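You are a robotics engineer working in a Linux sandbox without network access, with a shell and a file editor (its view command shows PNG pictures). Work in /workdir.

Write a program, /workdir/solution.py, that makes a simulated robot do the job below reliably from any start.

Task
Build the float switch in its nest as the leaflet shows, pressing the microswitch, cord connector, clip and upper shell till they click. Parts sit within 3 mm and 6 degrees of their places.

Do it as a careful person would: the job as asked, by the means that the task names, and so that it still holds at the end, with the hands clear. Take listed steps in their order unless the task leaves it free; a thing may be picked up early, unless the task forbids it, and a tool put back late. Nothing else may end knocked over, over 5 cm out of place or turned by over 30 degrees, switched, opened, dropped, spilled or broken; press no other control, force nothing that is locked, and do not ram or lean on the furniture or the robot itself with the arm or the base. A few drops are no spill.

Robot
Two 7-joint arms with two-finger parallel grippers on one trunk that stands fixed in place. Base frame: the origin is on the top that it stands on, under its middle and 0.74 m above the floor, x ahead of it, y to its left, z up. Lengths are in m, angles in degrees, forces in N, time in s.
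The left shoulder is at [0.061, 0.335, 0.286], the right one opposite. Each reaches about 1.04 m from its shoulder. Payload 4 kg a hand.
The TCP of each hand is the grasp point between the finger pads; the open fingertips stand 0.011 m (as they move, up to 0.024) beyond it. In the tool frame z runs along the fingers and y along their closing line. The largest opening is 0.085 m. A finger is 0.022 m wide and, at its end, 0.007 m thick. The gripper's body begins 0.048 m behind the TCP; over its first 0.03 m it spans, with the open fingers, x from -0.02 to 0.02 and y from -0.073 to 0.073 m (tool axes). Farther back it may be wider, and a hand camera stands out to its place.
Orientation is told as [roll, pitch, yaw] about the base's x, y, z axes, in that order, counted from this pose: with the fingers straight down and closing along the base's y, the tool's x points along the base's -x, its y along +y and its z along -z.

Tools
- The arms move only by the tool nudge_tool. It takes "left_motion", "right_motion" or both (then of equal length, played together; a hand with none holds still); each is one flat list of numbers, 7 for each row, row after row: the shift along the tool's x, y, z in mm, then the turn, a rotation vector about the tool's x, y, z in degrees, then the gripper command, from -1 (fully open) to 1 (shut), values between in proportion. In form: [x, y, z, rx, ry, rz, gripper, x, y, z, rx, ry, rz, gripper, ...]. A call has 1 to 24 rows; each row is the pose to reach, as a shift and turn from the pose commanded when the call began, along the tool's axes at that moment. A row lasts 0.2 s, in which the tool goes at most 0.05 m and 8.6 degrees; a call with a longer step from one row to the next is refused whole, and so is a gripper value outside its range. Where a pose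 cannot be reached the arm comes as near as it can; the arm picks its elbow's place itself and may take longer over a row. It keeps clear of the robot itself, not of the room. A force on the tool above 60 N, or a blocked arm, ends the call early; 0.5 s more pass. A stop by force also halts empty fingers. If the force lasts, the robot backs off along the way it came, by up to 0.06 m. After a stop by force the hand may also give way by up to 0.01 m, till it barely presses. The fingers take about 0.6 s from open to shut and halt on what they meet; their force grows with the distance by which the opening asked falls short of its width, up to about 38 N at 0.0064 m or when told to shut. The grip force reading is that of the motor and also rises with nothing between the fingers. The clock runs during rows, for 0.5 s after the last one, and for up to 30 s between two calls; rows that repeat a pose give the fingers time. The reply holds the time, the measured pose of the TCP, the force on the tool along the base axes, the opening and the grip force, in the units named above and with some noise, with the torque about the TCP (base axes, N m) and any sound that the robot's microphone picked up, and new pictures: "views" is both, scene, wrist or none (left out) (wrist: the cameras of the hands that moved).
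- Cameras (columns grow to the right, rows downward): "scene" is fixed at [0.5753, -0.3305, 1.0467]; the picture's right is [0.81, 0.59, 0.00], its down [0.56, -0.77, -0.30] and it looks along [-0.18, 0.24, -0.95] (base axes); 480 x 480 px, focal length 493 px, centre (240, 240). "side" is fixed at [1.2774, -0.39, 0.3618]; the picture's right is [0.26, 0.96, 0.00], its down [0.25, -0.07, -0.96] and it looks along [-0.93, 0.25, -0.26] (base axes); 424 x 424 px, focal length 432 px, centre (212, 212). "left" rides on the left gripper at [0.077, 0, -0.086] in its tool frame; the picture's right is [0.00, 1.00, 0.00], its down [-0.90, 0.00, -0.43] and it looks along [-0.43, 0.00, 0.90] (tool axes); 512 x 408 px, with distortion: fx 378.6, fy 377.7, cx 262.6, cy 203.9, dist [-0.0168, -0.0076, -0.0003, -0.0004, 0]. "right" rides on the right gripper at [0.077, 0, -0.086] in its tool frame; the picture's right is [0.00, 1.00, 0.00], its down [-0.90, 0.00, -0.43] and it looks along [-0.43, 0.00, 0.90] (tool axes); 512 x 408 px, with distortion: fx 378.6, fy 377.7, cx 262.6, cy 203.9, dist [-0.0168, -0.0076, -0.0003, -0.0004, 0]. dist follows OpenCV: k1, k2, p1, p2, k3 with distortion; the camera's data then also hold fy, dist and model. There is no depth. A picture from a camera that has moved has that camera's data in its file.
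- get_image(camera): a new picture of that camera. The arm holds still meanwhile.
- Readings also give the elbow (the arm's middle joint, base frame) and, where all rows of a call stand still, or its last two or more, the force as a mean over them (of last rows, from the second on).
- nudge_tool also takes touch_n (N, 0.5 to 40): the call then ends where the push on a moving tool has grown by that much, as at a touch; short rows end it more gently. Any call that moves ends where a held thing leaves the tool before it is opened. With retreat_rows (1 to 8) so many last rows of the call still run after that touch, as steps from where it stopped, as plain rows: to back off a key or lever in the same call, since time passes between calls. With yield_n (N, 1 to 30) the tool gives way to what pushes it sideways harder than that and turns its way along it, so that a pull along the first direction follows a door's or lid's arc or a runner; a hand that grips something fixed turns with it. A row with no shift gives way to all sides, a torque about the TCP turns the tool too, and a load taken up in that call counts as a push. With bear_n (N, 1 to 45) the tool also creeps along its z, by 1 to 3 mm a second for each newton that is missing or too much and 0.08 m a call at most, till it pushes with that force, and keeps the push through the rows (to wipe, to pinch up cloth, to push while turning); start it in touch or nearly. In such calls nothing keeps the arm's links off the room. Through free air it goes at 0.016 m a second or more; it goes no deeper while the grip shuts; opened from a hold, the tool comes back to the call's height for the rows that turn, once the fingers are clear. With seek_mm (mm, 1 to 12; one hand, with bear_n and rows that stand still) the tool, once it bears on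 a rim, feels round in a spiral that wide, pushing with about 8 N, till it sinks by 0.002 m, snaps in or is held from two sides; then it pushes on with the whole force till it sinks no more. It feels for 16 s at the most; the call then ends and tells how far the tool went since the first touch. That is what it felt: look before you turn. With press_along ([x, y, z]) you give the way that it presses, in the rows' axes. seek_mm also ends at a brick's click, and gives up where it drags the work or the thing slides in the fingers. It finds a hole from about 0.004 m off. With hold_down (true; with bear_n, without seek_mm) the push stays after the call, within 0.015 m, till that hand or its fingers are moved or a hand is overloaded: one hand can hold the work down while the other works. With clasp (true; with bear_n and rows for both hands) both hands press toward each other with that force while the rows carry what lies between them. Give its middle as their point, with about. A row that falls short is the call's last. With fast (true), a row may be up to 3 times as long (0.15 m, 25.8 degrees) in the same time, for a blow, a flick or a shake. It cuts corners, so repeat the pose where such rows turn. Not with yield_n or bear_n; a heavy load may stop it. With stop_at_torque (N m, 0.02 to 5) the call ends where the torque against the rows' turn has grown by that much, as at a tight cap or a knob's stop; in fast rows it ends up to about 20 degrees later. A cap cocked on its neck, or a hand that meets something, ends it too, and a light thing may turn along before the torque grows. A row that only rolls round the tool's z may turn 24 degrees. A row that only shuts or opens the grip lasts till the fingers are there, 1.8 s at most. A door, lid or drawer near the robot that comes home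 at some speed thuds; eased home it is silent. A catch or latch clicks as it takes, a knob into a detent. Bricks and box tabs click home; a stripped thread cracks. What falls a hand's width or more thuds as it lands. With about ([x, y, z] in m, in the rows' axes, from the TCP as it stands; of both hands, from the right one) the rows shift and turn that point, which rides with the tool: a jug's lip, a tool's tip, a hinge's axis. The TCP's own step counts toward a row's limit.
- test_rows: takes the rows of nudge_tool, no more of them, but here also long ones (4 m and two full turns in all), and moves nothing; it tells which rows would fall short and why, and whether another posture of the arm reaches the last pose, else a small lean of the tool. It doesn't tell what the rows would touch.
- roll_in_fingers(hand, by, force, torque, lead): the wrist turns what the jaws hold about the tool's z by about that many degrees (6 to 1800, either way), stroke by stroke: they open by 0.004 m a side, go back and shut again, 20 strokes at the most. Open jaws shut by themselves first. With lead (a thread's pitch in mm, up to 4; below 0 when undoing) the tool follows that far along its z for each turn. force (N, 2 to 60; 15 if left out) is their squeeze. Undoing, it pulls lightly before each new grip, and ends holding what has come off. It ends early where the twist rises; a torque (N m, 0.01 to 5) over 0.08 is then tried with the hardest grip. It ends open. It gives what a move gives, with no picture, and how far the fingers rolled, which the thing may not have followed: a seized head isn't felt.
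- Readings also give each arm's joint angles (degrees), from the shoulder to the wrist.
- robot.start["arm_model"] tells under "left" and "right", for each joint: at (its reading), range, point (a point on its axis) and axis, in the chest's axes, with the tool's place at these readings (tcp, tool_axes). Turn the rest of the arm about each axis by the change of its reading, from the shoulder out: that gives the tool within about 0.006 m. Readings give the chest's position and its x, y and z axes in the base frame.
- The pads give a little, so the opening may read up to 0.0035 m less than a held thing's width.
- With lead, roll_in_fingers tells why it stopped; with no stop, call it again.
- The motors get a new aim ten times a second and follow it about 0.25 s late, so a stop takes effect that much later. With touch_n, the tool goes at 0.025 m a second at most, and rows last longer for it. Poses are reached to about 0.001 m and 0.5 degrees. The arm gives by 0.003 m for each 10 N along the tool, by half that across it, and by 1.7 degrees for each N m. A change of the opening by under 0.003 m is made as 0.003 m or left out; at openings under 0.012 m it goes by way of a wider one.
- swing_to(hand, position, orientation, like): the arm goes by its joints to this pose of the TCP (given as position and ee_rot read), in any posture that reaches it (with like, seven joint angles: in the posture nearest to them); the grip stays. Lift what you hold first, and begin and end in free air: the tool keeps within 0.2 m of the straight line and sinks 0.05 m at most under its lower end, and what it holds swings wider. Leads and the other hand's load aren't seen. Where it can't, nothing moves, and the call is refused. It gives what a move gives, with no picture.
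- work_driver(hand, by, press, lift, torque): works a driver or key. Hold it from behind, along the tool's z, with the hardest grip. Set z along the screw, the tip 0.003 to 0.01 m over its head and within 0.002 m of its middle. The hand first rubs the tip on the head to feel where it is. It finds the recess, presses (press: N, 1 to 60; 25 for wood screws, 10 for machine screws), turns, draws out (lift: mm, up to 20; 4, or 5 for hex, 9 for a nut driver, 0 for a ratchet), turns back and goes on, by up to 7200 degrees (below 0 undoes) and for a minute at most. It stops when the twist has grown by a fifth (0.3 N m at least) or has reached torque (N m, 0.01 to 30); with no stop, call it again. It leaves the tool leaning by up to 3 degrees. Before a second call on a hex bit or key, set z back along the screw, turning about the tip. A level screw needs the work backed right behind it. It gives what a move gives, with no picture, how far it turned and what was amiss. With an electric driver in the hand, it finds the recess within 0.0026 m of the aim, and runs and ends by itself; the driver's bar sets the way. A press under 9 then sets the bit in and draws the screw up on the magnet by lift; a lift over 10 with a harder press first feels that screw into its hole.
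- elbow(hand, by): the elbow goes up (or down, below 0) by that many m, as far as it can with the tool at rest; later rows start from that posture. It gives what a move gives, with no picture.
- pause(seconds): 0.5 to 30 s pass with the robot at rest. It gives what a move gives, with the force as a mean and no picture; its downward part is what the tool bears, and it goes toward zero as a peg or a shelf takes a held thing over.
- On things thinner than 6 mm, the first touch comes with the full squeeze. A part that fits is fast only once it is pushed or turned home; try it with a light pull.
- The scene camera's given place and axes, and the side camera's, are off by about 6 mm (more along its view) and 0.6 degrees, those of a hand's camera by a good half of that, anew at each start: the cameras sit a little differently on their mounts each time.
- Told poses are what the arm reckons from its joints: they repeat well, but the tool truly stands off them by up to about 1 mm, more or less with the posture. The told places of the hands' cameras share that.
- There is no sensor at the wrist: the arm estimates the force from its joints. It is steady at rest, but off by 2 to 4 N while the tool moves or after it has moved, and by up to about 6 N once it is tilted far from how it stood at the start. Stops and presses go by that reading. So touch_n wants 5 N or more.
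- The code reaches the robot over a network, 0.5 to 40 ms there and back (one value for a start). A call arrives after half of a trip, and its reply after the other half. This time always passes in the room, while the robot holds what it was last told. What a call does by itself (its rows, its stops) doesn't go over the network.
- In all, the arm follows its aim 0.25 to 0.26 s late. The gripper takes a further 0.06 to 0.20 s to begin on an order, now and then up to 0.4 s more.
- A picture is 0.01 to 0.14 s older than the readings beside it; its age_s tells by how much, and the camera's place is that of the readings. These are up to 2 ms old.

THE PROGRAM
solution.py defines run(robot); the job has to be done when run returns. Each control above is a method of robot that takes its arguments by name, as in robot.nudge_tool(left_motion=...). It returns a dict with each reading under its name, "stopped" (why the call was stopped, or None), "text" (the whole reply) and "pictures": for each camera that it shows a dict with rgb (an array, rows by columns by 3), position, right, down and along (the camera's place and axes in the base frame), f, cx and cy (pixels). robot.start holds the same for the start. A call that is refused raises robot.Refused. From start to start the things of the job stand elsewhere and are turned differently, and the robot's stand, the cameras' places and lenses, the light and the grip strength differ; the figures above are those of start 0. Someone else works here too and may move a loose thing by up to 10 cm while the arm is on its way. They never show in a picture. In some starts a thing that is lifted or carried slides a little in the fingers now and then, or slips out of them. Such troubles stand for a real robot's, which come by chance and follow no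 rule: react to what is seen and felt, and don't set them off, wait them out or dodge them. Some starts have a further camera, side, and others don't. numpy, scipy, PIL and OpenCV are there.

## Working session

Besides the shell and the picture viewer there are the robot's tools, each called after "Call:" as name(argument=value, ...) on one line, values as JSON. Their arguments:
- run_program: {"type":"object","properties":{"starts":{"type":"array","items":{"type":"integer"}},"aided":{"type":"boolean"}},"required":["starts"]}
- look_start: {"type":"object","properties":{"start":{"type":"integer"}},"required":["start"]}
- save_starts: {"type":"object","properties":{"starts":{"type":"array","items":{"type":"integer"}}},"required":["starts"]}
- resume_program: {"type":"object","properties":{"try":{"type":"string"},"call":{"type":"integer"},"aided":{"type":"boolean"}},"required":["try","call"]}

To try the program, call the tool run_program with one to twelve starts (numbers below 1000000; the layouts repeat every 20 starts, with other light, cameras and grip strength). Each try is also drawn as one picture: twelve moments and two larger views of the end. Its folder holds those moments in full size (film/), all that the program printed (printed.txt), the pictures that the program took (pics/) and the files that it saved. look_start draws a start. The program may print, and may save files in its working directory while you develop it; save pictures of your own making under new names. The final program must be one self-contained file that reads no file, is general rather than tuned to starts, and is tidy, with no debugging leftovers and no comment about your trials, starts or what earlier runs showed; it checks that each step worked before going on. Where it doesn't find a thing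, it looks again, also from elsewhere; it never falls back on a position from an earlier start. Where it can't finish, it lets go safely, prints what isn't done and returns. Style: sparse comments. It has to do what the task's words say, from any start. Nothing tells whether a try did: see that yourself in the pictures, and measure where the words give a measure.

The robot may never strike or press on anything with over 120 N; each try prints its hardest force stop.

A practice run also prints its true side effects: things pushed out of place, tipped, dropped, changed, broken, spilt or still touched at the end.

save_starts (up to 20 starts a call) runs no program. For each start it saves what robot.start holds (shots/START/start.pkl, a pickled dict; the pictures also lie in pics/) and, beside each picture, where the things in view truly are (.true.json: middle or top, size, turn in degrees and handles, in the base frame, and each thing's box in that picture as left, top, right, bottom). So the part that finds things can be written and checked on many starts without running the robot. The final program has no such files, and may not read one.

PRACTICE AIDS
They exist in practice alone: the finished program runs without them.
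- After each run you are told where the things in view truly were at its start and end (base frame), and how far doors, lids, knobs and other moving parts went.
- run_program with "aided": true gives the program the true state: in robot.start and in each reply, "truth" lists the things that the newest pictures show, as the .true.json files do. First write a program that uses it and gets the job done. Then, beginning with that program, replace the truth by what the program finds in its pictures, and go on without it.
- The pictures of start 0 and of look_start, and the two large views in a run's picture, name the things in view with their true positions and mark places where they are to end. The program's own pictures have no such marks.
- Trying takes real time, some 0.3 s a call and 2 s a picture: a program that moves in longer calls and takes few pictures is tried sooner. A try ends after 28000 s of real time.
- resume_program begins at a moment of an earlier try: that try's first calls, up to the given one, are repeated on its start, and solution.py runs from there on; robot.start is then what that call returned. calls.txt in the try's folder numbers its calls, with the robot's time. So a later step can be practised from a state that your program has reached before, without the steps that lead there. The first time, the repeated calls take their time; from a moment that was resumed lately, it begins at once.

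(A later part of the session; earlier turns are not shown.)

```bash
cd /workdir && wc -l src/*.py && cat src/50_cell.py
```

```text
   82 src/10_head.py
  143 src/20_mesh.py
  172 src/25_parts.py
  288 src/30_view.py
   96 src/35_chart.py
  350 src/40_arm.py
  406 src/50_cell.py
  393 src/60_build.py
 1930 total
# ---------------------------------------------------------------- the bench and what is on it

NEST = Model(nest_solids())
BOLTS = Model([loft([level(circle(x, y, 5, 6), z) for z in (7, 12)]) for x in (-71, 81) for y in (-41, 41)])
SEAT = shift(z=0.008)
SHEET = Model([box(-215, 215, -3, 300, -1, 0)])
SHEET_SLOPE = 63.2
AHEAD = shift(0.35, -0.15)
LOOKOUTS = ((0, 0), (0.22, 0.08), (-0.22, 0.08), (0.2, -0.2), (-0.2, -0.2), (0, 0.1), (0, -0.15))


def on_bench(pose):
    return lean(pose) < 1.5 and pose[2, 3] < 0.003


class Relief:
    """How high some triangles stand over each millimetre of the bench, with a margin round them."""
    CORNER, SIZE = np.array([-0.5, -1.0]), 1700

    def __init__(self, faces):
        heights, tops = np.zeros((self.SIZE, self.SIZE), np.float32), faces[..., 2].max(1)
        for k in np.argsort(tops):
            cv2.fillConvexPoly(heights, self.cells(faces[k]), float(tops[k]))
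        self.heights = cv2.dilate(heights, cv2.getStructuringElement(cv2.MORPH_ELLIPSE, (5, 5)))

    def cells(self, pts):
        return np.clip(np.round((pts[:, :2] - self.CORNER) / MM), 0, self.SIZE - 1).astype(np.int32)

    def under(self, pts):
        column, row = self.cells(pts).T
        return self.heights[row, column]

    def room(self, pts):
        """The least height of some points over it."""
        return (pts[:, 2] - self.under(pts)).min()


class Cell:
    """The robot, and where the nest, the leaflet and the parts were last seen."""

    def __init__(self, robot):
        self.robot, self.last, self.clicks = robot, robot.start, 0
        self.arms = [Arm(self, 'right'), Arm(self, 'left')]
        self.parts, self.built = leaflet_parts(), []
        self.nest = self.surveyed = self.leaflet = self.scene_fix = self.charts = None

    def call(self, name, **arguments):
        self.last = getattr(self.robot, name)(**arguments)
        trace(self, name, arguments)  # dbg
        self.clicks += sum(line.count('snap') + line.count('click')
                           for line in self.last['text'].splitlines() if line.startswith('heard'))
        return self.last

    def room_gap(self, spheres):
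        """Least distance of spheres from the leaflet and the wall behind it."""
        z, radius = spheres[:, 2], spheres[:, 3]
        if self.leaflet is None:
            return (z - radius - 0.24).min()
        across, depth, _ = apply(inv(self.leaflet), spheres[:, :3]).T
        slope = math.radians(SHEET_SLOPE)
        sheet = np.max([z * math.cos(slope) - depth * math.sin(slope), z - 0.27, np.abs(across) - 0.22], axis=0)
        back = self.nest[:2, 1] * np.sign(self.nest[:2, 1] @ self.leaflet[:2, 1])
        wall = max(self.leaflet[:2, 3] @ back + 0.2, *(arm.chain.foot @ back + 0.11 for arm in self.arms))
        return (np.minimum(sheet, wall - spheres[:, :2] @ back) - radius).min()

    def relief(self, leave):
        """The nest and all parts but one."""
        faces = [NEST.faces(self.nest), BOLTS.faces(self.nest)]
        for part in self.parts:
            if part is not leave and part.pose is not None:
                faces.append(part.model.faces(part.pose))
            elif part is not leave and part.spot is not None:
                drum = loft([level(circle(0, 0, 0.7 * part.radius / MM), z) for z in (0, part.model.high[2] / MM)])
                faces.append(Model([drum]).faces(shift(*part.spot)))
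        return Relief(np.vstack(faces))

    def top(self):
        """The height of what is built."""
        return max([NEST.high[2]] + [part.pose[2, 3] + part.model.high[2] for part in self.built])

    def headroom(self):
        """The height at which the fingers and their load pass over everything."""
        return max(self.top(), 0.029) + 0.025 + 0.025 * any(part.astray for part in self.parts)

    def body(self, viewer=None):
        """Spheres over the robot, but for the arm that holds the camera."""
        spheres = [MAST]
        for arm in self.arms:
            spheres += arm.chain.spheres(arm.joints, arm.width)[:1 if arm is viewer else 3]
        return np.vstack(spheres)

    def covers(self, leave=None):
        """The faces of the nest and of what is built in it."""
        return [NEST.faces(self.nest)] + [part.model.faces(part.pose) for part in self.built if part is not leave]

    def chart(self, view):
        fixed = [] if self.leaflet is None else [SHEET.faces(self.leaflet @ turn(x=SHEET_SLOPE)), *self.covers()]
        return Chart(view, self.body(view.arm) if view.body is None else view.body, fixed)

    def reach(self, arm, poses, opening, margin=MARGIN):
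        """A posture for the first of some poses, its cost, and where the other arm is to rest."""
        other = arm.other
        rests = ([other.joints] if other.pose[2, 3] > 0.5 else []) + other.rests()
        for k, rest in enumerate(rests):
            if other.clearance(rest, others=arm.rests()[0]) > 0.01:
                q, cost = arm.posture(poses, opening, margin, rest)
                if q is not None:
                    return q, cost + 0.3 * k, rest
                if cost is None:
                    break
        return None, math.inf, None

    def bring(self, arm, q, rest):
        if np.abs(arm.other.joints - rest)[:6].max() > 2:
            if arm.other.clearance(rest) < 0.01:
                arm.park()
            arm.other.go(rest)
        arm.go(q)
        if not arm.calibrated:
            arm.calibrate()

    def look_at(self, spot, height=0.07, after=None, arms=None):
        """A picture of a place by the hand that gets there most easily; after a view, from another side."""
        options = []
        for arm in [after.arm] if after else arms or self.arms:
            out = unit(np.r_[spot[:2] - arm.chain.foot, 0])
            for extra, back, tilt in ((0, 0, 0), (0, 0.04, 8), (0.03, 0.07, 20), (0.06, -0.06, -15), (0.08, 0.12, 32)):
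                tip = shift(*spot * [1, 1, 0] - back * out + (height + extra) * UP)
                lean_out = twist(np.r_[0, 0, 0, math.radians(tilt) * np.cross(out, UP)])
                found = []
                for yaw in heading(arm.pose @ DOWN) + (np.arange(90, 271, 45) if after else np.arange(0, 360, 45)):
                    T = tip @ lean_out @ turn(z=yaw) @ DOWN @ shift(0.4 * (height - 0.07), 0, -0.02)
                    q, cost, rest = self.reach(arm, [T], 0.07)
                    if q is not None:
                        travel = np.abs(q - arm.joints).max() / 90 + 0.5 * (arm.other.pose[2, 3] < 0.5)
                        found.append((cost + travel + abs(tilt) / 4, arm, q, rest))
                options += found
                if found:
                    break
        if not options:
            raise Trouble('no hand camera can get there')
        _, arm, q, rest = min(options, key=lambda option: option[0])
        self.bring(arm, q, rest)
        if arm.width < 0.02:
            arm.open(0.06)
        return arm.look()

    def overviews(self):
        """Pictures of the bench: the scene camera's, then a hand camera's from high over one place after another."""
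        for arm in self.arms:
            arm.park()
        view = View(self.robot.get_image(camera='scene')['pictures']['scene'])
        view.told, view.body = self.scene_fix @ view.told, self.body()
        yield view
        for x, y in LOOKOUTS:
            try:
                view = self.look_at(apply(AHEAD if self.nest is None else self.nest, (x, y, 0)), 0.3)
            except Trouble:
                continue
            view.body = self.body(view.arm)
            yield view

    def survey(self):
        """Finds the nest, the leaflet and the parts."""
        for arm in self.arms:
            if arm.pose[2, 3] < 0.35:
                arm.rise(0.36 - arm.pose[2, 3], pace=0.03)
        self.nest = self.leaflet = None
        self.scene_fix, views, charts = np.eye(4), [], []
        for view in self.overviews():
            views.append(view)
            charts.append(self.chart(view))
            if self.nest is None:
                rough, score = charts[-1].nest()
                note('nest', pose_text(rough), score)  # dbg
                if score < 0.62:
                    continue
                self.nest, by_scene = rough, view.arm is None
            leaflet, score, source = best_of((*chart.leaflet(self.nest), chart) for chart in charts)
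            note('leaflet', pose_text(leaflet), score)  # dbg
            if score > 0.7 - 0.05 * len(views):
                self.leaflet = leaflet
                if first := self.measure_nest(self.arms):
                    break
                self.nest = self.leaflet = None
        else:
            raise Trouble('the nest and the leaflet are not to be seen')
        if by_scene:
            self.scene_fix = shift(*(self.nest - rough)[:2, 3])
            views[0].told = self.scene_fix @ views[0].told
        if source is charts[0]:
            self.leaflet = self.scene_fix @ self.leaflet
        self.charts = [self.chart(view) for view in views]
        for part in self.parts:
            spots = sorted((spot for chart in self.charts for spot in chart.spots(part)), key=lambda spot: spot[0])
            part.spot = next((spot for misfit, spot in spots if misfit < 2), None)
            note('spot', part.name, part.spot, [round(m, 1) for m, _ in spots[:3]])  # dbg
        with contextlib.suppress(Trouble):
            self.measure_nest([first.other])

    def measure_nest(self, arms):
        """Takes a close look at the nest; gives the arm that saw it, or None.

        The nest stands on the bench, so its height in the picture is that arm's own error.
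        """
        view, found = self.look_at(self.nest[:3, 3], 0.1, arms=arms), []
        for way in (0, 180):
            _, T = ranked(matches(view, NEST, [self.nest @ turn(z=way + a) for a in range(-6, 7, 2)], 0.03))[0]
            found.append(refine(view, NEST, T, 0.015, (4, 4, 2, 0.1, 0.1, 2), yaws=range(-4, 5, 2)))
        T, share = best_of(found)
        note('nest', pose_text(T), share, [round(s, 2) for _, s in found], view.arm.side)  # dbg
        if share < 0.45:
            return None
        self.nest = self.surveyed = upright(T)
        view.arm.correct(-T[2, 3])
        return view.arm

    def home(self, part):
        """Where a part belongs, going by the built part that it sits in."""
        shell, cage, home = self.parts[0], self.parts[3], self.nest @ SEAT @ part.place
        base = cage if part.name in ('striker', 'steel ball', 'clip') else shell
        return home if part is base else upright(base.pose @ inv(base.place) @ part.place, home[2, 3])

    def in_place(self, part, pose):
        """Whether a pose is a part's place, or just above it."""
        off = min((inv(self.home(part)) @ pose @ turn(z=a) for a in part.turns), key=lambda T: abs(heading(T)))
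        square = part.round or np.linalg.norm(rotvec(off)) < 4.5
        return square and np.linalg.norm(off[:2, 3]) < part.slack and -0.002 < off[2, 3] < 0.0035

    def sits(self, view, part):
        """Whether a picture shows a part in its place."""
        self.update(view)
        T, share = fit([view], part.model, self.home(part), (1.5, 1.5, 1.5, 2, 2, 2), others=self.covers(part))
        note('built', part.name, pose_text(inv(self.home(part)) @ T), share, truth_text(self, part))  # dbg
        return (share > (0.3 if part.round else 0.42) and self.in_place(part, T)
                and not backward(view, part, T, share, self.covers(part)))

    def look_into(self, part, after=None):
        return self.look_at(self.home(part)[:3, 3], self.top() + 0.04, after)

    def update(self, view):
        """Measures the nest again, and the shell and the cage, which have some play."""
        load = view.arm.load
        hand = [load.part.model.faces(view.tool @ load.pose)] if load else []
        sigma, others = (1.5, 1.5, 0.7, 0.05, 0.05, 0.5), self.covers()[1:] + hand
        near = fit([view], NEST, self.nest, sigma, others=others)
        afresh = refine(view, NEST, self.surveyed, 0.006, sigma, others, yaws=(-1, 0, 1))
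        nest, share = afresh if afresh[1] > near[1] + 0.03 else near
        text = 'nest moved %s %.2f' % (pose_text(inv(self.nest) @ nest), share)  # dbg
        moved = upright(nest, nest[2, 3]) @ inv(self.nest) if share > 0.45 else np.eye(4)
        self.nest = moved @ self.nest
        for part in self.built:
            part.pose = moved @ part.pose
        for k, part in enumerate(self.built):
            if part.name in ('lower shell', 'ball cage'):
                T, share = fit([view], part.model, part.pose, (0.7, 0.7, 0.1, 0.05, 0.05, 0.7),
                               others=self.covers(part) + hand, spreads=(2, 1.5, 1, 0.8))
                text += ' / %s %s %.2f' % (part.name, pose_text(inv(self.home(part)) @ T), share)  # dbg
                if share > 0.42:
                    moved = upright(T, part.pose[2, 3]) @ inv(part.pose)
                    for later in self.built[k:]:
                        later.pose = moved @ later.pose
        note(text)  # dbg

    def track(self, view, part, reach):
        """Measures a part again that should be where it was."""
        T, share = refine(view, part.model, part.pose, reach, FLAT if on_bench(part.pose) else (2, 2, 0.7, 1, 1, 3))
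        note('track', pose_text(T), share)  # dbg
        if share < 0.7 * part.least or backward(view, part, T, share):
            part.astray |= part.misses > 1
            raise Trouble(f'the {part.name} is not as it was seen')
        part.pose = frame(part.pose[:3, :3], T[:3, 3]) if part.round else T

    def recognise(self, view, chart, part, spot):
        """The pose of a part that stands on the bench within 2 cm of a spot, or None."""
        yaws = [0] if part.round else range(0, 360 // len(part.turns), 8)
        found = []
        for _, T in ranked(matches(view, part.model, [shift(*spot[:2]) @ turn(z=yaw) for yaw in yaws], 0.02)):
            if len(found) < 4 and all(abs(wrap(heading(T) - heading(tried))) > 20 for tried, _ in found):
                found.append(refine(view, part.model, T, 0.006, FLAT, yaws=(0, -4, 4)))
        T, share = best_of(found + [refine(view, part.model, best_of(found)[0] @ part.half_turn, 0.003, FLAT)])
        misfit = chart.mismatch(part, apply(T, part.model.middle))
        note('recognise', part.name, share, pose_text(T), 'colour', misfit)  # dbg
        if share < part.least or misfit > (25 if share > 0.65 else 9):
            return None
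        return shift(*T[:3, 3]) if part.round else T

    def places(self, part):
        """Where to look for a part: where it was, then wherever a fresh overview shows something like it."""
        if part.spot is not None:
            yield part.spot
        for limit in (2.5, 6):
            for view in self.overviews():
                spots = self.chart(view).spots(part)
                yield from [spot for misfit, spot in spots[:3] if misfit < limit + 4 * (len(spots) == 1)]
            part.astray = True
            yield self.nest[:3, 3]

    def find(self, part):
        """Measures where a part lies, and the parts that stand close by."""
        part.pose = None
        for spot in self.places(part):
            view = self.look_at(spot, 0.1 if part.astray else 0.07)
            chart = self.chart(view)
            if part.astray:
                poses = [self.recognise_astray(view, part)]
            else:
                poses = (self.recognise(view, chart, part, s) for s in [s for _, s in chart.spots(part)[:2]] + [spot])
            part.pose = next((T for T in poses if T is not None), None)
            if part.pose is not None:
                part.spot = apply(part.pose, part.model.middle) * [1, 1, 0]
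                for other in self.parts:
                    if other is not part and other not in self.built:
                        self.notice(view, chart, other, part)
                return
        part.steps += 3
        raise Trouble(f'the {part.name} is nowhere to be seen')

    def notice(self, view, chart, other, part):
        for misfit, spot in chart.spots(other)[:1]:
            if misfit < 3 and part.radius < np.linalg.norm(spot - part.spot) < part.radius + other.radius + 0.04:
                T = self.recognise(view, chart, other, spot)
                if T is not None and np.linalg.norm(T[:3, 3] - part.spot) > part.radius:
                    other.pose, other.spot = T, T[:3, 3]

    def guesses(self, view, chart, part, relief):
        """Ways in which a part may lie on the bench or the nest, going by one picture; the likeliest first."""
        over_nest = apply(self.nest, [(x * MM, y * MM, 0) for x in range(-75, 90, 40) for y in (-40, 0, 40)])
        over_nest[:, 2] = 0.7 * relief.under(over_nest)
        spots = [spot for _, spot in chart.spots(part)[:3]] + list(over_nest[view.inside(view.project(over_nest), 20)])
        hits = [hit for spot in spots
                for hit in matches(view, part.model, [shift(*spot) @ T for T in part.lies()], 0.025)]
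        note('guesses', part.name, [round(s, 2) for s, _ in ranked(hits)[:8]])  # dbg
        return part.distinct(ranked((score * self.vacancy(part, T), T) for score, T in hits if score > 1.5), 16, 25)

    def vacancy(self, part, T):
        """The trust in a pose of a part, which is less where another part was seen."""
        middle = apply(T, part.model.middle)
        taken = any(np.linalg.norm((middle - other.spot)[:2]) < other.radius + 0.004
                    for other in self.parts if other is not part and other.spot is not None)
        return 0.7 if taken else 1.0

    def misfit(self, view, bench, part, T):
        """How far a picture's colour is from a part's where that would show; all blacks count alike."""
        colour = np.maximum(surface_colour(view, part.model, T, self.covers()) - bench, [-0.85, -np.inf, -np.inf])
        return part.mismatch(colour, in_nest=np.linalg.norm((T - self.nest)[:2, 3]) < 0.07)

    def judge(self, views, bench, part, T, trust):
        """A pose with its score and with the share of its edges that two views show, each times the trust in it."""
        score, share = agreement(views, part.model, T, self.covers())
        possible = (self.misfit(views[0], bench, part, T) < (15 if part.vivid else 25)
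                    and apply(T, part.model.vertices)[:, 2].min() > -0.004)
        note('   judge', 'score', score, 'share', share, 'colour', self.misfit(views[0], bench, part, T), trust, (apply(T, part.model.middle) / MM).round(1), 'yaw', heading(T), 'lean', lean(T)) if VERBOSE else 0  # dbg
        trust *= self.vacancy(part, T) * possible
        return T, score * trust, share * trust

    def askew(self, view, part):
        """The pose in which a picture shows a part lying on its place, as a list of one or none."""
        middle = shift(*part.model.middle)
        poses = [self.home(part) @ middle @ shift(z=0.003) @ turn(*by) @ inv(middle)
                 for by in itertools.product([0] if part.round else range(-20, 21, 10), repeat=3)]
        hits = ranked(matches(view, part.model, poses, 0.006, self.covers()))[:4]
        T, share = best_of(settle([view], part, T, self.covers()) for _, T in hits)
        note('askew', pose_text(inv(self.home(part)) @ T), share)  # dbg
        return [T] if share > 0.5 else []

    def recognise_astray(self, view, part):
        """The pose of a part that may lie anyhow, from a picture and a second one from another side; or None."""
        chart, model, relief = self.chart(view), part.model, self.relief(part)
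        landed = []
        if self.misfit(view, chart.bench, part, self.home(part)) < 15:
            if self.sits(view, part) and self.sits(self.look_into(part, after=view), part):
                return self.home(part)
            landed = self.askew(view, part)
        known = [(NEST, self.nest)] + [(other.model, other.pose) for other in self.built]
        sifted = [sift(view, part, chart.bench, known)]
        guesses = landed + self.guesses(sifted[0], chart, part, relief)
        if not guesses:
            return None
        views, found = [view, self.look_at(apply(guesses[0], model.middle), 0.1, after=view)], [(None, 0, 0)]
        for T in guesses:
            ray = apply(T, model.middle) - view.pose[:3, 3]
            T = shift(*-ray * apply(T, model.vertices)[:, 2].min() / ray[2]) @ T
            if not relief.under(apply(T, [model.middle]))[0]:
                T, _ = refine(view, model, T, 0.003, FLAT, self.covers(), yaws=(0, -4, 4))
                T, _ = fit(views, model, T, FLAT, shift(*T[:3, 3]), self.covers())
                found.append(self.judge(views, chart.bench, part, T, 1.0))
        sifted.append(sift(views[1], part, chart.bench, known))
        tried = []
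        for middle in (apply(T, model.middle) for T in guesses):
            if best_of(found)[2] < 0.5 and len(tried) < 2 and all(np.linalg.norm(middle - p) > 0.02 for p in tried):
                tried.append(middle)
                for T in landed * (len(tried) == 1) + tumble(sifted, part, middle):
                    T, _ = settle(views, part, T, self.covers())
                    propped = relief.under(apply(T, model.vertices)).any()
                    found.append(self.judge(views, chart.bench, part, T, 0.9 if propped else 0.7))
        T, _, share = best_of(found)
        note('astray', part.name, 'score', _, 'share', share, *([] if T is None else [(apply(T, model.middle) / MM).round(1), 'yaw', heading(T), 'lean', lean(T)]), truth_world(part))  # dbg
        if share < 0.9 * part.least:
            return None
        if part.flip is None:
            return shift(*T[:3, 3]) if part.round else T
        note('print', [print_shows(v, S) for S in (T, T @ part.flip) for v in views])  # dbg
        return max((T, T @ part.flip),
                   key=lambda S: 0.02 * S[:3, 2] @ part.top + part.printed * sum(print_shows(v, S) for v in views))
```

```bash
cd /workdir && cat src/60_build.py
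```

```text
# ---------------------------------------------------------------- handling

# The fingers come down a stand's z and close along its y. Lie is how the part is to be set down; None means fitted.
Grip = collections.namedtuple('Grip', 'pose stand width top height limit tilt lie')
Grasp = collections.namedtuple('Grasp', 'cost arm posture rest grip hold opening')
TILTS = sorted(itertools.product(range(-56, 57, 8), range(-18, 19, 6)), key=lambda t: abs(t[0]) + 2.5 * abs(t[1]))
SEATED = 0.0035
WIDEST = 0.07
BENT = 32  # an elbow angle that leaves some reach to spare
STEPS = 16


class Load:
    """A part in the fingers, with its pose in the tool; another pose has to fit proof times better to be believed."""

    def __init__(self, part, grip, pose):
        self.part, self.width, self.lie, self.pose, self.skew = part, grip.width, grip.lie, pose, np.eye(4)
        self.pads, self.picked = shift(z=tip_reach(grip.width) - 0.004), grip.pose
        self.slide, self.proof, self.landings = np.eye(4), 1.33, 0

    def measure(self, view, guesses, others=()):
        """The pose as a picture alone has it, and the share of the edges found."""
        sigma = (2, 0.3, 2, 0.3, 0.1 if self.part.round else 5, 0.7)
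        pads = view.tool @ self.pads
        T, share = best_of(fit([view], self.part.model, view.tool @ T, sigma, pads, others) for T in guesses)
        return inv(view.tool) @ T, share

    def follow(self, view, others):
        """Measures it again, with the skew of the first such measurement taken out; tells whether it has slid."""
        model, was = self.part.model, self.skew @ self.pose
        _, kept = fit([view], model, view.tool @ was, (0.1,) * 6, others=others, spreads=(1, 1))
        swung = [view.tool @ self.pads @ turn(y=a) @ inv(self.pads) @ was
                 for a in ([0] if self.part.round else range(-32, 33, 4))]
        hits = [inv(view.tool) @ T for _, T in ranked(matches(view, model, swung, 0.008, others, level=False))[:3]]
        sunk = [shift(z=z * MM) @ inv(slide) @ was for slide in (np.eye(4), self.slide) for z in range(-1, 4)]
        now, share = self.measure(view, sunk + [shift(y=(was - T)[1, 3]) @ T for T in hits], others)
        moved = np.percentile(np.abs(np.r_[0, Edges(view, model, view.tool @ was, 0).moved(view.tool @ now)]), 90)
        note('in hand', pose_text(inv(was) @ now), 'kept', kept, 'free', share, 'px', moved, view.arm.width)  # dbg
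        slid = share > max(self.proof * kept, 0.3) and moved > 1.2
        if slid:
            note('SLID', pose_text(inv(was) @ now), 'kept', kept, 'free', share, 'px', moved, truth_text(view.arm.cell, self.part))  # dbg
            self.pose, self.slide, self.proof = inv(self.skew) @ now, now @ inv(was), min(self.proof, 1.15)
        return slid


def stand_in(part, across, up):
    """A frame under a part's middle with y and z along two directions in it, and the part's width and height there."""
    R = frame(np.array([np.cross(across, up), across, up]).T)
    pts = apply(inv(R), part.model.vertices)
    low, high = pts.min(0), pts.max(0)
    return R @ shift(*(low + high)[:2] / 2, low[2]), *(high - low)[1:]


def grips(part, pose):
    """Groups of grips on a part, the best group first."""
    poses = [pose @ turn(z=spin) for spin in (part.turns if part.round else [0])]
    usual, sky = (shift(part.grip_x), part.width, part.model.high[2]), pose[2, :3]
    if on_bench(pose):
        yield [Grip(T, *usual, part.grip_z, part.grip_limit, (0, 0), None) for T in poses]
    if lean(pose) < 45:
        for tilt in TILTS:
            yield [Grip(T, *usual, 0.004, part.grip_limit, tilt, np.eye(4)) for T in poses]
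        ways = [] if part.round else [(axis, UP) for axis in np.eye(3)[:2]]
    else:
        axis = np.cross(sky, UP) if lean(pose) < 150 else np.cross(sky, [0, 1, 0] if part.radius < 0.035 else [1, 0, 0])
        ways = [(unit(axis), sky), (np.cross(unit(axis), sky), sky)]
        stand, width, top = stand_in(part, *ways[0])
        for by in (lean(pose) if lean(pose) < 100 else lean(pose) - 90) - np.array([0, 12, 24]):
            yield [Grip(pose, stand, width, top, 0.001, top / 2, (tilt, 0), inv(stand @ turn(y=by)))
                   for tilt in range(0, 61, 6) if abs(by - tilt) <= 60 and width < WIDEST]
    for tilt in TILTS:
        stands = [stand_in(part, *way) for way in ways]
        yield [Grip(pose, stand, width, top, 0.001, top - 0.003, tilt, inv(stand))
               for stand, width, top in stands if width < WIDEST]


class Builder:
    """Takes up the parts and fits them, one after the other."""

    def __init__(self, robot):
        self.cell, self.shunned = Cell(robot), []

    def holds(self, grip, relief):
        """The tool's poses in a grip's stand that keep the hand off everything else, with an opening and a cost."""
        reach, stand = tip_reach(grip.width), grip.pose @ grip.stand
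        for flip in (0, 180):
            # From over its narrow end, a shell hides the nest from the camera.
            blind = flip and grip.width > 0.05
            tip = turn(x=grip.tilt[1], y=grip.tilt[0]) @ turn(z=flip) @ DOWN
            for spare, along in ((0.016, 0), (0.008, 0), (0.008, -0.004), (0.008, 0.004)):
                hold = shift(along, 0, grip.height) @ tip @ shift(z=-reach)
                hand = np.vstack([finger_points(grip.width), finger_points(grip.width + spare), HAND_POINTS])
                hold = shift(z=max(0, 0.001 - relief.room(apply(stand @ hold, hand)))) @ hold
                pads = apply(hold, [(x, s * grip.width / 2, reach) for s in SIDES for x in (-0.006, 0.006)])
                if pads[:, 2].reshape(2, 2).min(1).max() <= grip.limit:
                    yield hold, grip.width + spare, 0.5 * (spare < 0.016) + 0.5 * (along != 0) + 3 * blind
                    break

    def grasps(self, part, group, relief, margin=MARGIN):
        cell = self.cell
        for grip in group:
            for (hold, opening, cost), arm in itertools.product(self.holds(grip, relief), cell.arms):
                q, strain, rest = cell.reach(arm, self.column(grip.pose @ grip.stand @ hold), opening, margin)
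                if q is None:
                    continue
                cost += strain + np.abs(q - arm.joints).max() / 200
                if grip.lie is None:
                    ends = self.deliveries(arm, part, inv(grip.stand @ hold), q)
                    cost += min((end[0] for end in ends), default=math.inf)
                else:
                    set_down = grip.lie @ grip.stand @ hold
                    tips, hand = (apply(set_down, pts)[:, 2].min() for pts in (finger_points(grip.width), HAND_POINTS))
                    cost += math.inf if hand < tips + 0.004 else abs(lean(set_down @ DOWN) - lean(hold @ DOWN)) / 30
                if cost < math.inf:
                    yield Grasp(cost, arm, q, rest, grip, hold, opening)

    def deliveries(self, arm, part, held, start):
        """Ways to bring a held part over its place: cost, posture, the other arm's rest, its pose in the tool."""
        for held in (held, held @ turn(z=180))[:len(part.turns)]:
            q, cost, rest = self.cell.reach(arm, self.column(self.cell.home(part) @ inv(held)), part.width + 0.01)
            if q is not None:
                yield cost + np.abs(q - start).max() / 200, q, rest, held

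    def column(self, T):
        """A pose of the tool with the one above it from which it is approached."""
        return [shift(z=max(self.cell.headroom() + 0.035 - T[2, 3], 0.03)) @ T, T]

    def choose_grasp(self, part):
        """The best grasp; after each miss, the next best. Tight ones come last."""
        relief = self.cell.relief(part)
        grasps = (grasp for margin in (MARGIN, 0) for group in grips(part, part.pose)
                  for grasp in sorted(self.grasps(part, group, relief, margin), key=lambda grasp: grasp.cost))
        options = list(itertools.islice(grasps, part.misses + 1))
        if not options:
            part.lose(part.spot)
            raise Trouble(f'no hand can get at the {part.name}')
        return options[-1]

    def pick(self, part):
        """Lifts a part from where it was found; gives the arm."""
        cell = self.cell
        _, arm, posture, rest, grip, hold, opening = self.choose_grasp(part)
        note('grasp', grip.tilt, grip.lie is None, arm.side, 'width', grip.width, 'lie', None if grip.lie is None else lean(grip.lie))  # dbg
        part.pose, misses = grip.pose, part.misses
        part.misses += 1
        cell.bring(arm, posture, rest)
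        arm.open(opening)
        cell.track(arm.look(), part, 0.006)
        above = grip.top + 0.006 - apply(hold, finger_points(opening))[:, 2].min()
        arm.approach(part.pose @ grip.stand @ shift(z=above) @ hold)
        cell.track(arm.look(), part, 0.003)
        free = arm.play([part.pose @ grip.stand @ hold], 0.002, touch_n=7)
        if free:
            arm.open(0)
        if not free or abs(arm.width - grip.width) > (0.0035 if grip.lie is None else 0.0075):
            arm.open(opening)
            part.lose(part.spot)
            raise Trouble(f'the fingers did not close on the {part.name}')
        view = arm.look()
        middle = grip.stand @ shift(z=grip.top / 2)
        centred = inv(view.tool) @ part.pose @ middle
        centred[1, 3] = 0
        sigma = (1, 0.5, 0.2, 0.5 + abs(grip.tilt[1]) / 2, 0.5, 0.1 if part.round else 3)
        T, _ = fit([view], part.model, view.tool @ centred @ inv(middle), sigma, view.tool @ centred, cell.covers())
        load = arm.load = Load(part, grip._replace(width=arm.width), inv(view.tool) @ T)
        load.skew = load.measure(view, [load.pose], cell.covers())[0] @ inv(load.pose)
        note('gripped', pose_text(T), _, 'width', arm.width, 'in hand', pose_text(grip.stand @ hold @ load.pose))  # dbg
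        part.pose, part.spot, part.loose = None, None, part.press is not None
        arm.rise_clear()
        part.astray, part.misses = False, misses * (grip.lie is None)
        self.watch(arm)
        return arm

    def watch(self, arm):
        """Looks whether a part that is to be fitted has slid in the fingers."""
        if arm.load.lie is None:
            arm.load.follow(arm.look(), self.cell.covers())

    def free_places(self, part, relief):
        """Spots of clear bench round the nest."""
        cell = self.cell
        for chart in cell.charts:
            odd, seen = chart.band(chart.odd, 0, part.radius + 0.02)
            for spot in chart.pts[::12, ::12][((odd[..., 0] < 0.01) & (seen > 0.98))[::12, ::12]] * [1, 1, 0]:
                around = level(np.vstack([circle(*spot[:2], r) for r in np.linspace(0.01, part.radius + 0.025, 5)]), 0)
                if (np.linalg.norm(spot - cell.nest[:3, 3]) < 0.3 and not relief.under(around).any()
                        and all(np.linalg.norm(spot - used) > berth for used, berth in self.shunned)):
                    yield spot

    def resting_place(self, arm):
        """A pose on the bench from which the held part can be taken well, and the way there."""
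        cell, load, part = self.cell, arm.load, arm.load.part
        relief = cell.relief(part)
        lies = [part.model.resting(T) for T in (np.eye(4) if load.lie is None else load.lie, load.picked)]
        spots = sorted(self.free_places(part, relief),
                       key=lambda p: np.linalg.norm(p - arm.pose[:3, 3]) + np.linalg.norm(p - cell.nest[:3, 3]) / 2)
        for lie, limit, spot, yaw in itertools.product(lies, (1.5, 4, math.inf), spots[:120], (0, 180, 90, 270)):
            pose = shift(*spot) @ turn(z=heading(cell.nest) + yaw) @ lie
            q, cost, rest = cell.reach(arm, self.column(pose @ inv(load.pose)), load.width + 0.01)
            if cost < limit and relief.room(apply(pose @ inv(load.pose), HAND_POINTS)) > 0:
                grasps = self.grasps(part, next(grips(part, pose)), relief)
                if limit > 4 or any(grasp.cost + cost < limit + 1 and grasp.posture[3] > BENT for grasp in grasps):
                    return pose, q, rest
        raise Trouble(f'no room for the {part.name}')

    def set_down(self, arm):
        """Puts the held part on the bench."""
        cell, load, part = self.cell, arm.load, arm.load.part
        pose, q, rest = self.resting_place(arm)
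        note('set down at', pose_text(pose))  # dbg
        spot = apply(pose, part.model.middle) * [1, 1, 0]
        self.shunned.append((spot, 0.06))
        cell.bring(arm, q, rest)
        self.watch(arm)
        load.landings += 1
        tips = max(0, -apply(pose @ inv(load.pose), finger_points(load.width))[:, 2].min())
        arm.approach(shift(z=tips + 0.012) @ pose @ inv(load.pose))
        self.watch(arm)
        arm.feel(*(shift(z=z) @ pose @ inv(load.pose) for z in (tips + 0.006, -0.002)))
        early = (arm.pose @ load.pose - pose)[2, 3] > tips + 0.005
        if early and load.landings < 2:
            raise Trouble(f'something lies under the {part.name}')
        self.shunned[-1] = spot, 0.015
        arm.open(load.width + 0.012)
        part.spot, part.top, part.astray = spot, pose[:3, 2], early or load.lie is not None

    def proud(self, part, pose):
        """How far the highest corner of a part's foot stands above its place."""
        (x0, y0, _), (x1, y1, _) = part.model.low, part.model.high
        return apply(pose, level(oblong(x0, x1, y0, y1) * 0.9, 0))[:, 2].max() - self.cell.home(part)[2, 3]

    def insert(self, arm):
        """Lowers the held part into its place and lets go of it there."""
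        cell, load, part = self.cell, arm.load, arm.load.part
        options = list(self.deliveries(arm, part, load.pose, arm.joints))
        if not options:
            raise Trouble(f'the {part.name} is held the wrong way for the nest')
        _, q, rest, load.pose = min(options, key=lambda option: option[0])
        cell.bring(arm, q, rest)
        above = cell.top() + 0.003 - cell.home(part)[2, 3]
        for dx, dy in ((0, 0), (0, 0), (0.7, 0), (-0.7, 0), (0, 0.7), (0, -0.7), (1.4, 0), (-1.4, 0)):
            for look in range(4):
                view = arm.look()
                slid = load.follow(view, cell.covers())
                cell.update(view)
                goal = cell.home(part) @ shift(dx * MM, dy * MM)
                note('hover error', pose_text(inv(goal) @ view.tool @ load.pose))  # dbg
                arm.approach(goal @ shift(part.entry, 0, above) @ inv(load.pose))
                if look and not slid:
                    break
            way, clicks = [(part.entry, 0.005), (0, 0.0025)] * bool(part.entry) + [(0, part.release)], cell.clicks
            arm.feel(*(goal @ shift(x, 0, z) @ inv(load.pose) for x, z in way))
            self.watch(arm)
            proud = self.proud(part, arm.pose @ load.pose)
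            note('down', pose_text(inv(goal) @ arm.pose @ load.pose), arm.read('contact_force'), 'proud', proud / MM)  # dbg
            part.loose &= cell.clicks == clicks
            if proud < SEATED + max(part.release, 0) or cell.clicks > clicks:
                break
            load.proof = 1.1
            arm.rise(above - proud + 0.005)
        else:
            part.misses += 1
            raise Trouble(f'the {part.name} does not go in')
        arm.open(load.width + 0.007)
        part.pose = cell.home(part)
        cell.built.append(part)
        arm.rise(0.035)
        self.inspect(arm.look(), part)

    def inspect(self, view, part):
        """Checks that a part sits in its place, if need be from a second side."""
        cell = self.cell
        if not cell.sits(view, part) and not cell.sits(cell.look_into(part, after=view), part):
            cell.built.remove(part)
            part.lose(part.pose[:3, 3])
            raise Trouble(f'the {part.name} does not sit in its place')

    def press(self, arm, part):
        """Pushes a part down with the shut fingertips, harder and harder, till it clicks."""
        cell, clicks = self.cell, self.cell.clicks
        arm.open(0)
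        tool = upright(arm.pose @ DOWN) @ DOWN
        tool[:3, 3] = apply(part.pose, part.press) + tip_reach(0) * UP
        # The arm gives outward under load. The slant cancels that and keeps the loose parts from being jerked about.
        way = -UP - 0.35 * unit(np.r_[tool[:2, 3] - arm.chain.foot, 0]) - 0.1 * cell.nest[:3, 0]
        arm.approach(shift(*-0.007 * way) @ tool)
        idle = arm.read('contact_force')[2]
        with contextlib.suppress(Trouble):
            arm.feel(shift(*0.004 * way) @ tool)
            note('press touch', pose_text(inv(tool) @ arm.pose), arm.read('contact_force'))  # dbg
            for depth in np.arange(0.01, 0.05, 0.003):
                if cell.clicks > clicks or arm.read('contact_force')[2] - idle > 50:
                    break
                arm.play([shift(*depth * way) @ tool], 0.003)
                note('push', depth, arm.read('contact_force'), pose_text(inv(tool) @ arm.pose))  # dbg
        part.loose = cell.clicks == clicks
        arm.play([shift(*-0.004 * way) @ tool], 0.005)
        arm.rise(0.03)
        arm.open(0.06)
        if part.loose:
            self.take_out(arm, part)

    def take_out(self, arm, part):
        """Puts a part that does not click back on the bench; one that could be upside down is taken to be so."""
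        self.inspect(arm.look(), part)
        self.cell.built.remove(part)
        part.spot, part.astray = part.pose[:3, 3] * [1, 1, 0], True
        if part.flip is not None:
            part.pose = part.pose @ part.flip
        note('TROUBLE no click', part.name)  # dbg
        self.set_down(self.pick(part))

    def clear_away(self, arm):
        """Sets down a part that has been in the nest, and checks the loose part that it may have moved there."""
        self.set_down(arm)
        for part in self.cell.built[-1:]:
            if part.press is None:
                self.inspect(self.cell.look_into(part), part)

    def step(self, part):
        """Takes a part one step toward being fitted, from whatever state things are in."""
        cell = self.cell
        holder = next((arm for arm in cell.arms if arm.load), None)
        if holder:
            self.clear_away(holder)
        elif part in cell.built:
            view = cell.look_into(part)
            self.inspect(view, part)
            self.press(view.arm, part)
        else:
            cell.find(part)
            if cell.in_place(part, part.pose):
                part.pose, part.astray = cell.home(part), False
                cell.built.append(part)
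                return
            in_nest = np.linalg.norm(part.spot - cell.nest[:3, 3]) < 0.06
            arm = self.pick(part)
            if arm.load.lie is None:
                self.insert(arm)
                if part.loose:
                    self.press(arm, part)
            elif in_nest:
                self.clear_away(arm)
            else:
                self.set_down(arm)

    def undone(self):
        return [part for part in self.cell.parts if part.loose or part not in self.cell.built]

    def attempt(self, action, *arguments):
        try:
            action(*arguments)
            return True
        except (Trouble, ValueError, self.cell.robot.Refused) as trouble:
            note('TROUBLE', repr(trouble), self.cell.last['time'], len(self.cell.robot.log))  # dbg
            print(f'Trouble: {trouble}')
            return False

    def let_go(self, arm):
        """Lowers what the hand holds till it touches, and opens."""
        arm.feel(shift(z=0.01 - arm.pose[2, 3]) @ arm.aim)
        arm.open(arm.load.width + 0.012)

    def withdraw(self):
        for arm in self.cell.arms:
            if arm.load and not self.attempt(self.set_down, arm) and arm.load:
                self.attempt(self.let_go, arm)
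        for arm in sorted(self.cell.arms, key=lambda arm: arm.pose[2, 3]):
            self.attempt(arm.park)

    def build(self):
        if self.attempt(self.cell.survey) or self.attempt(self.cell.survey):
            while self.undone() and (part := self.undone()[0]).steps < STEPS:
                note('=====', part.name, self.cell.last['time'], len(self.cell.robot.log))  # dbg
                part.steps += 1
                self.attempt(self.step, part)

    def run(self):
        try:
            self.build()
        finally:
            self.withdraw()
        if self.undone():
            print('Not done:', ', '.join(part.name for part in self.undone()))
        else:
            print('The float switch is built.')
            note('ALL DONE')  # dbg


def run(robot):
    Builder(robot).run()
```

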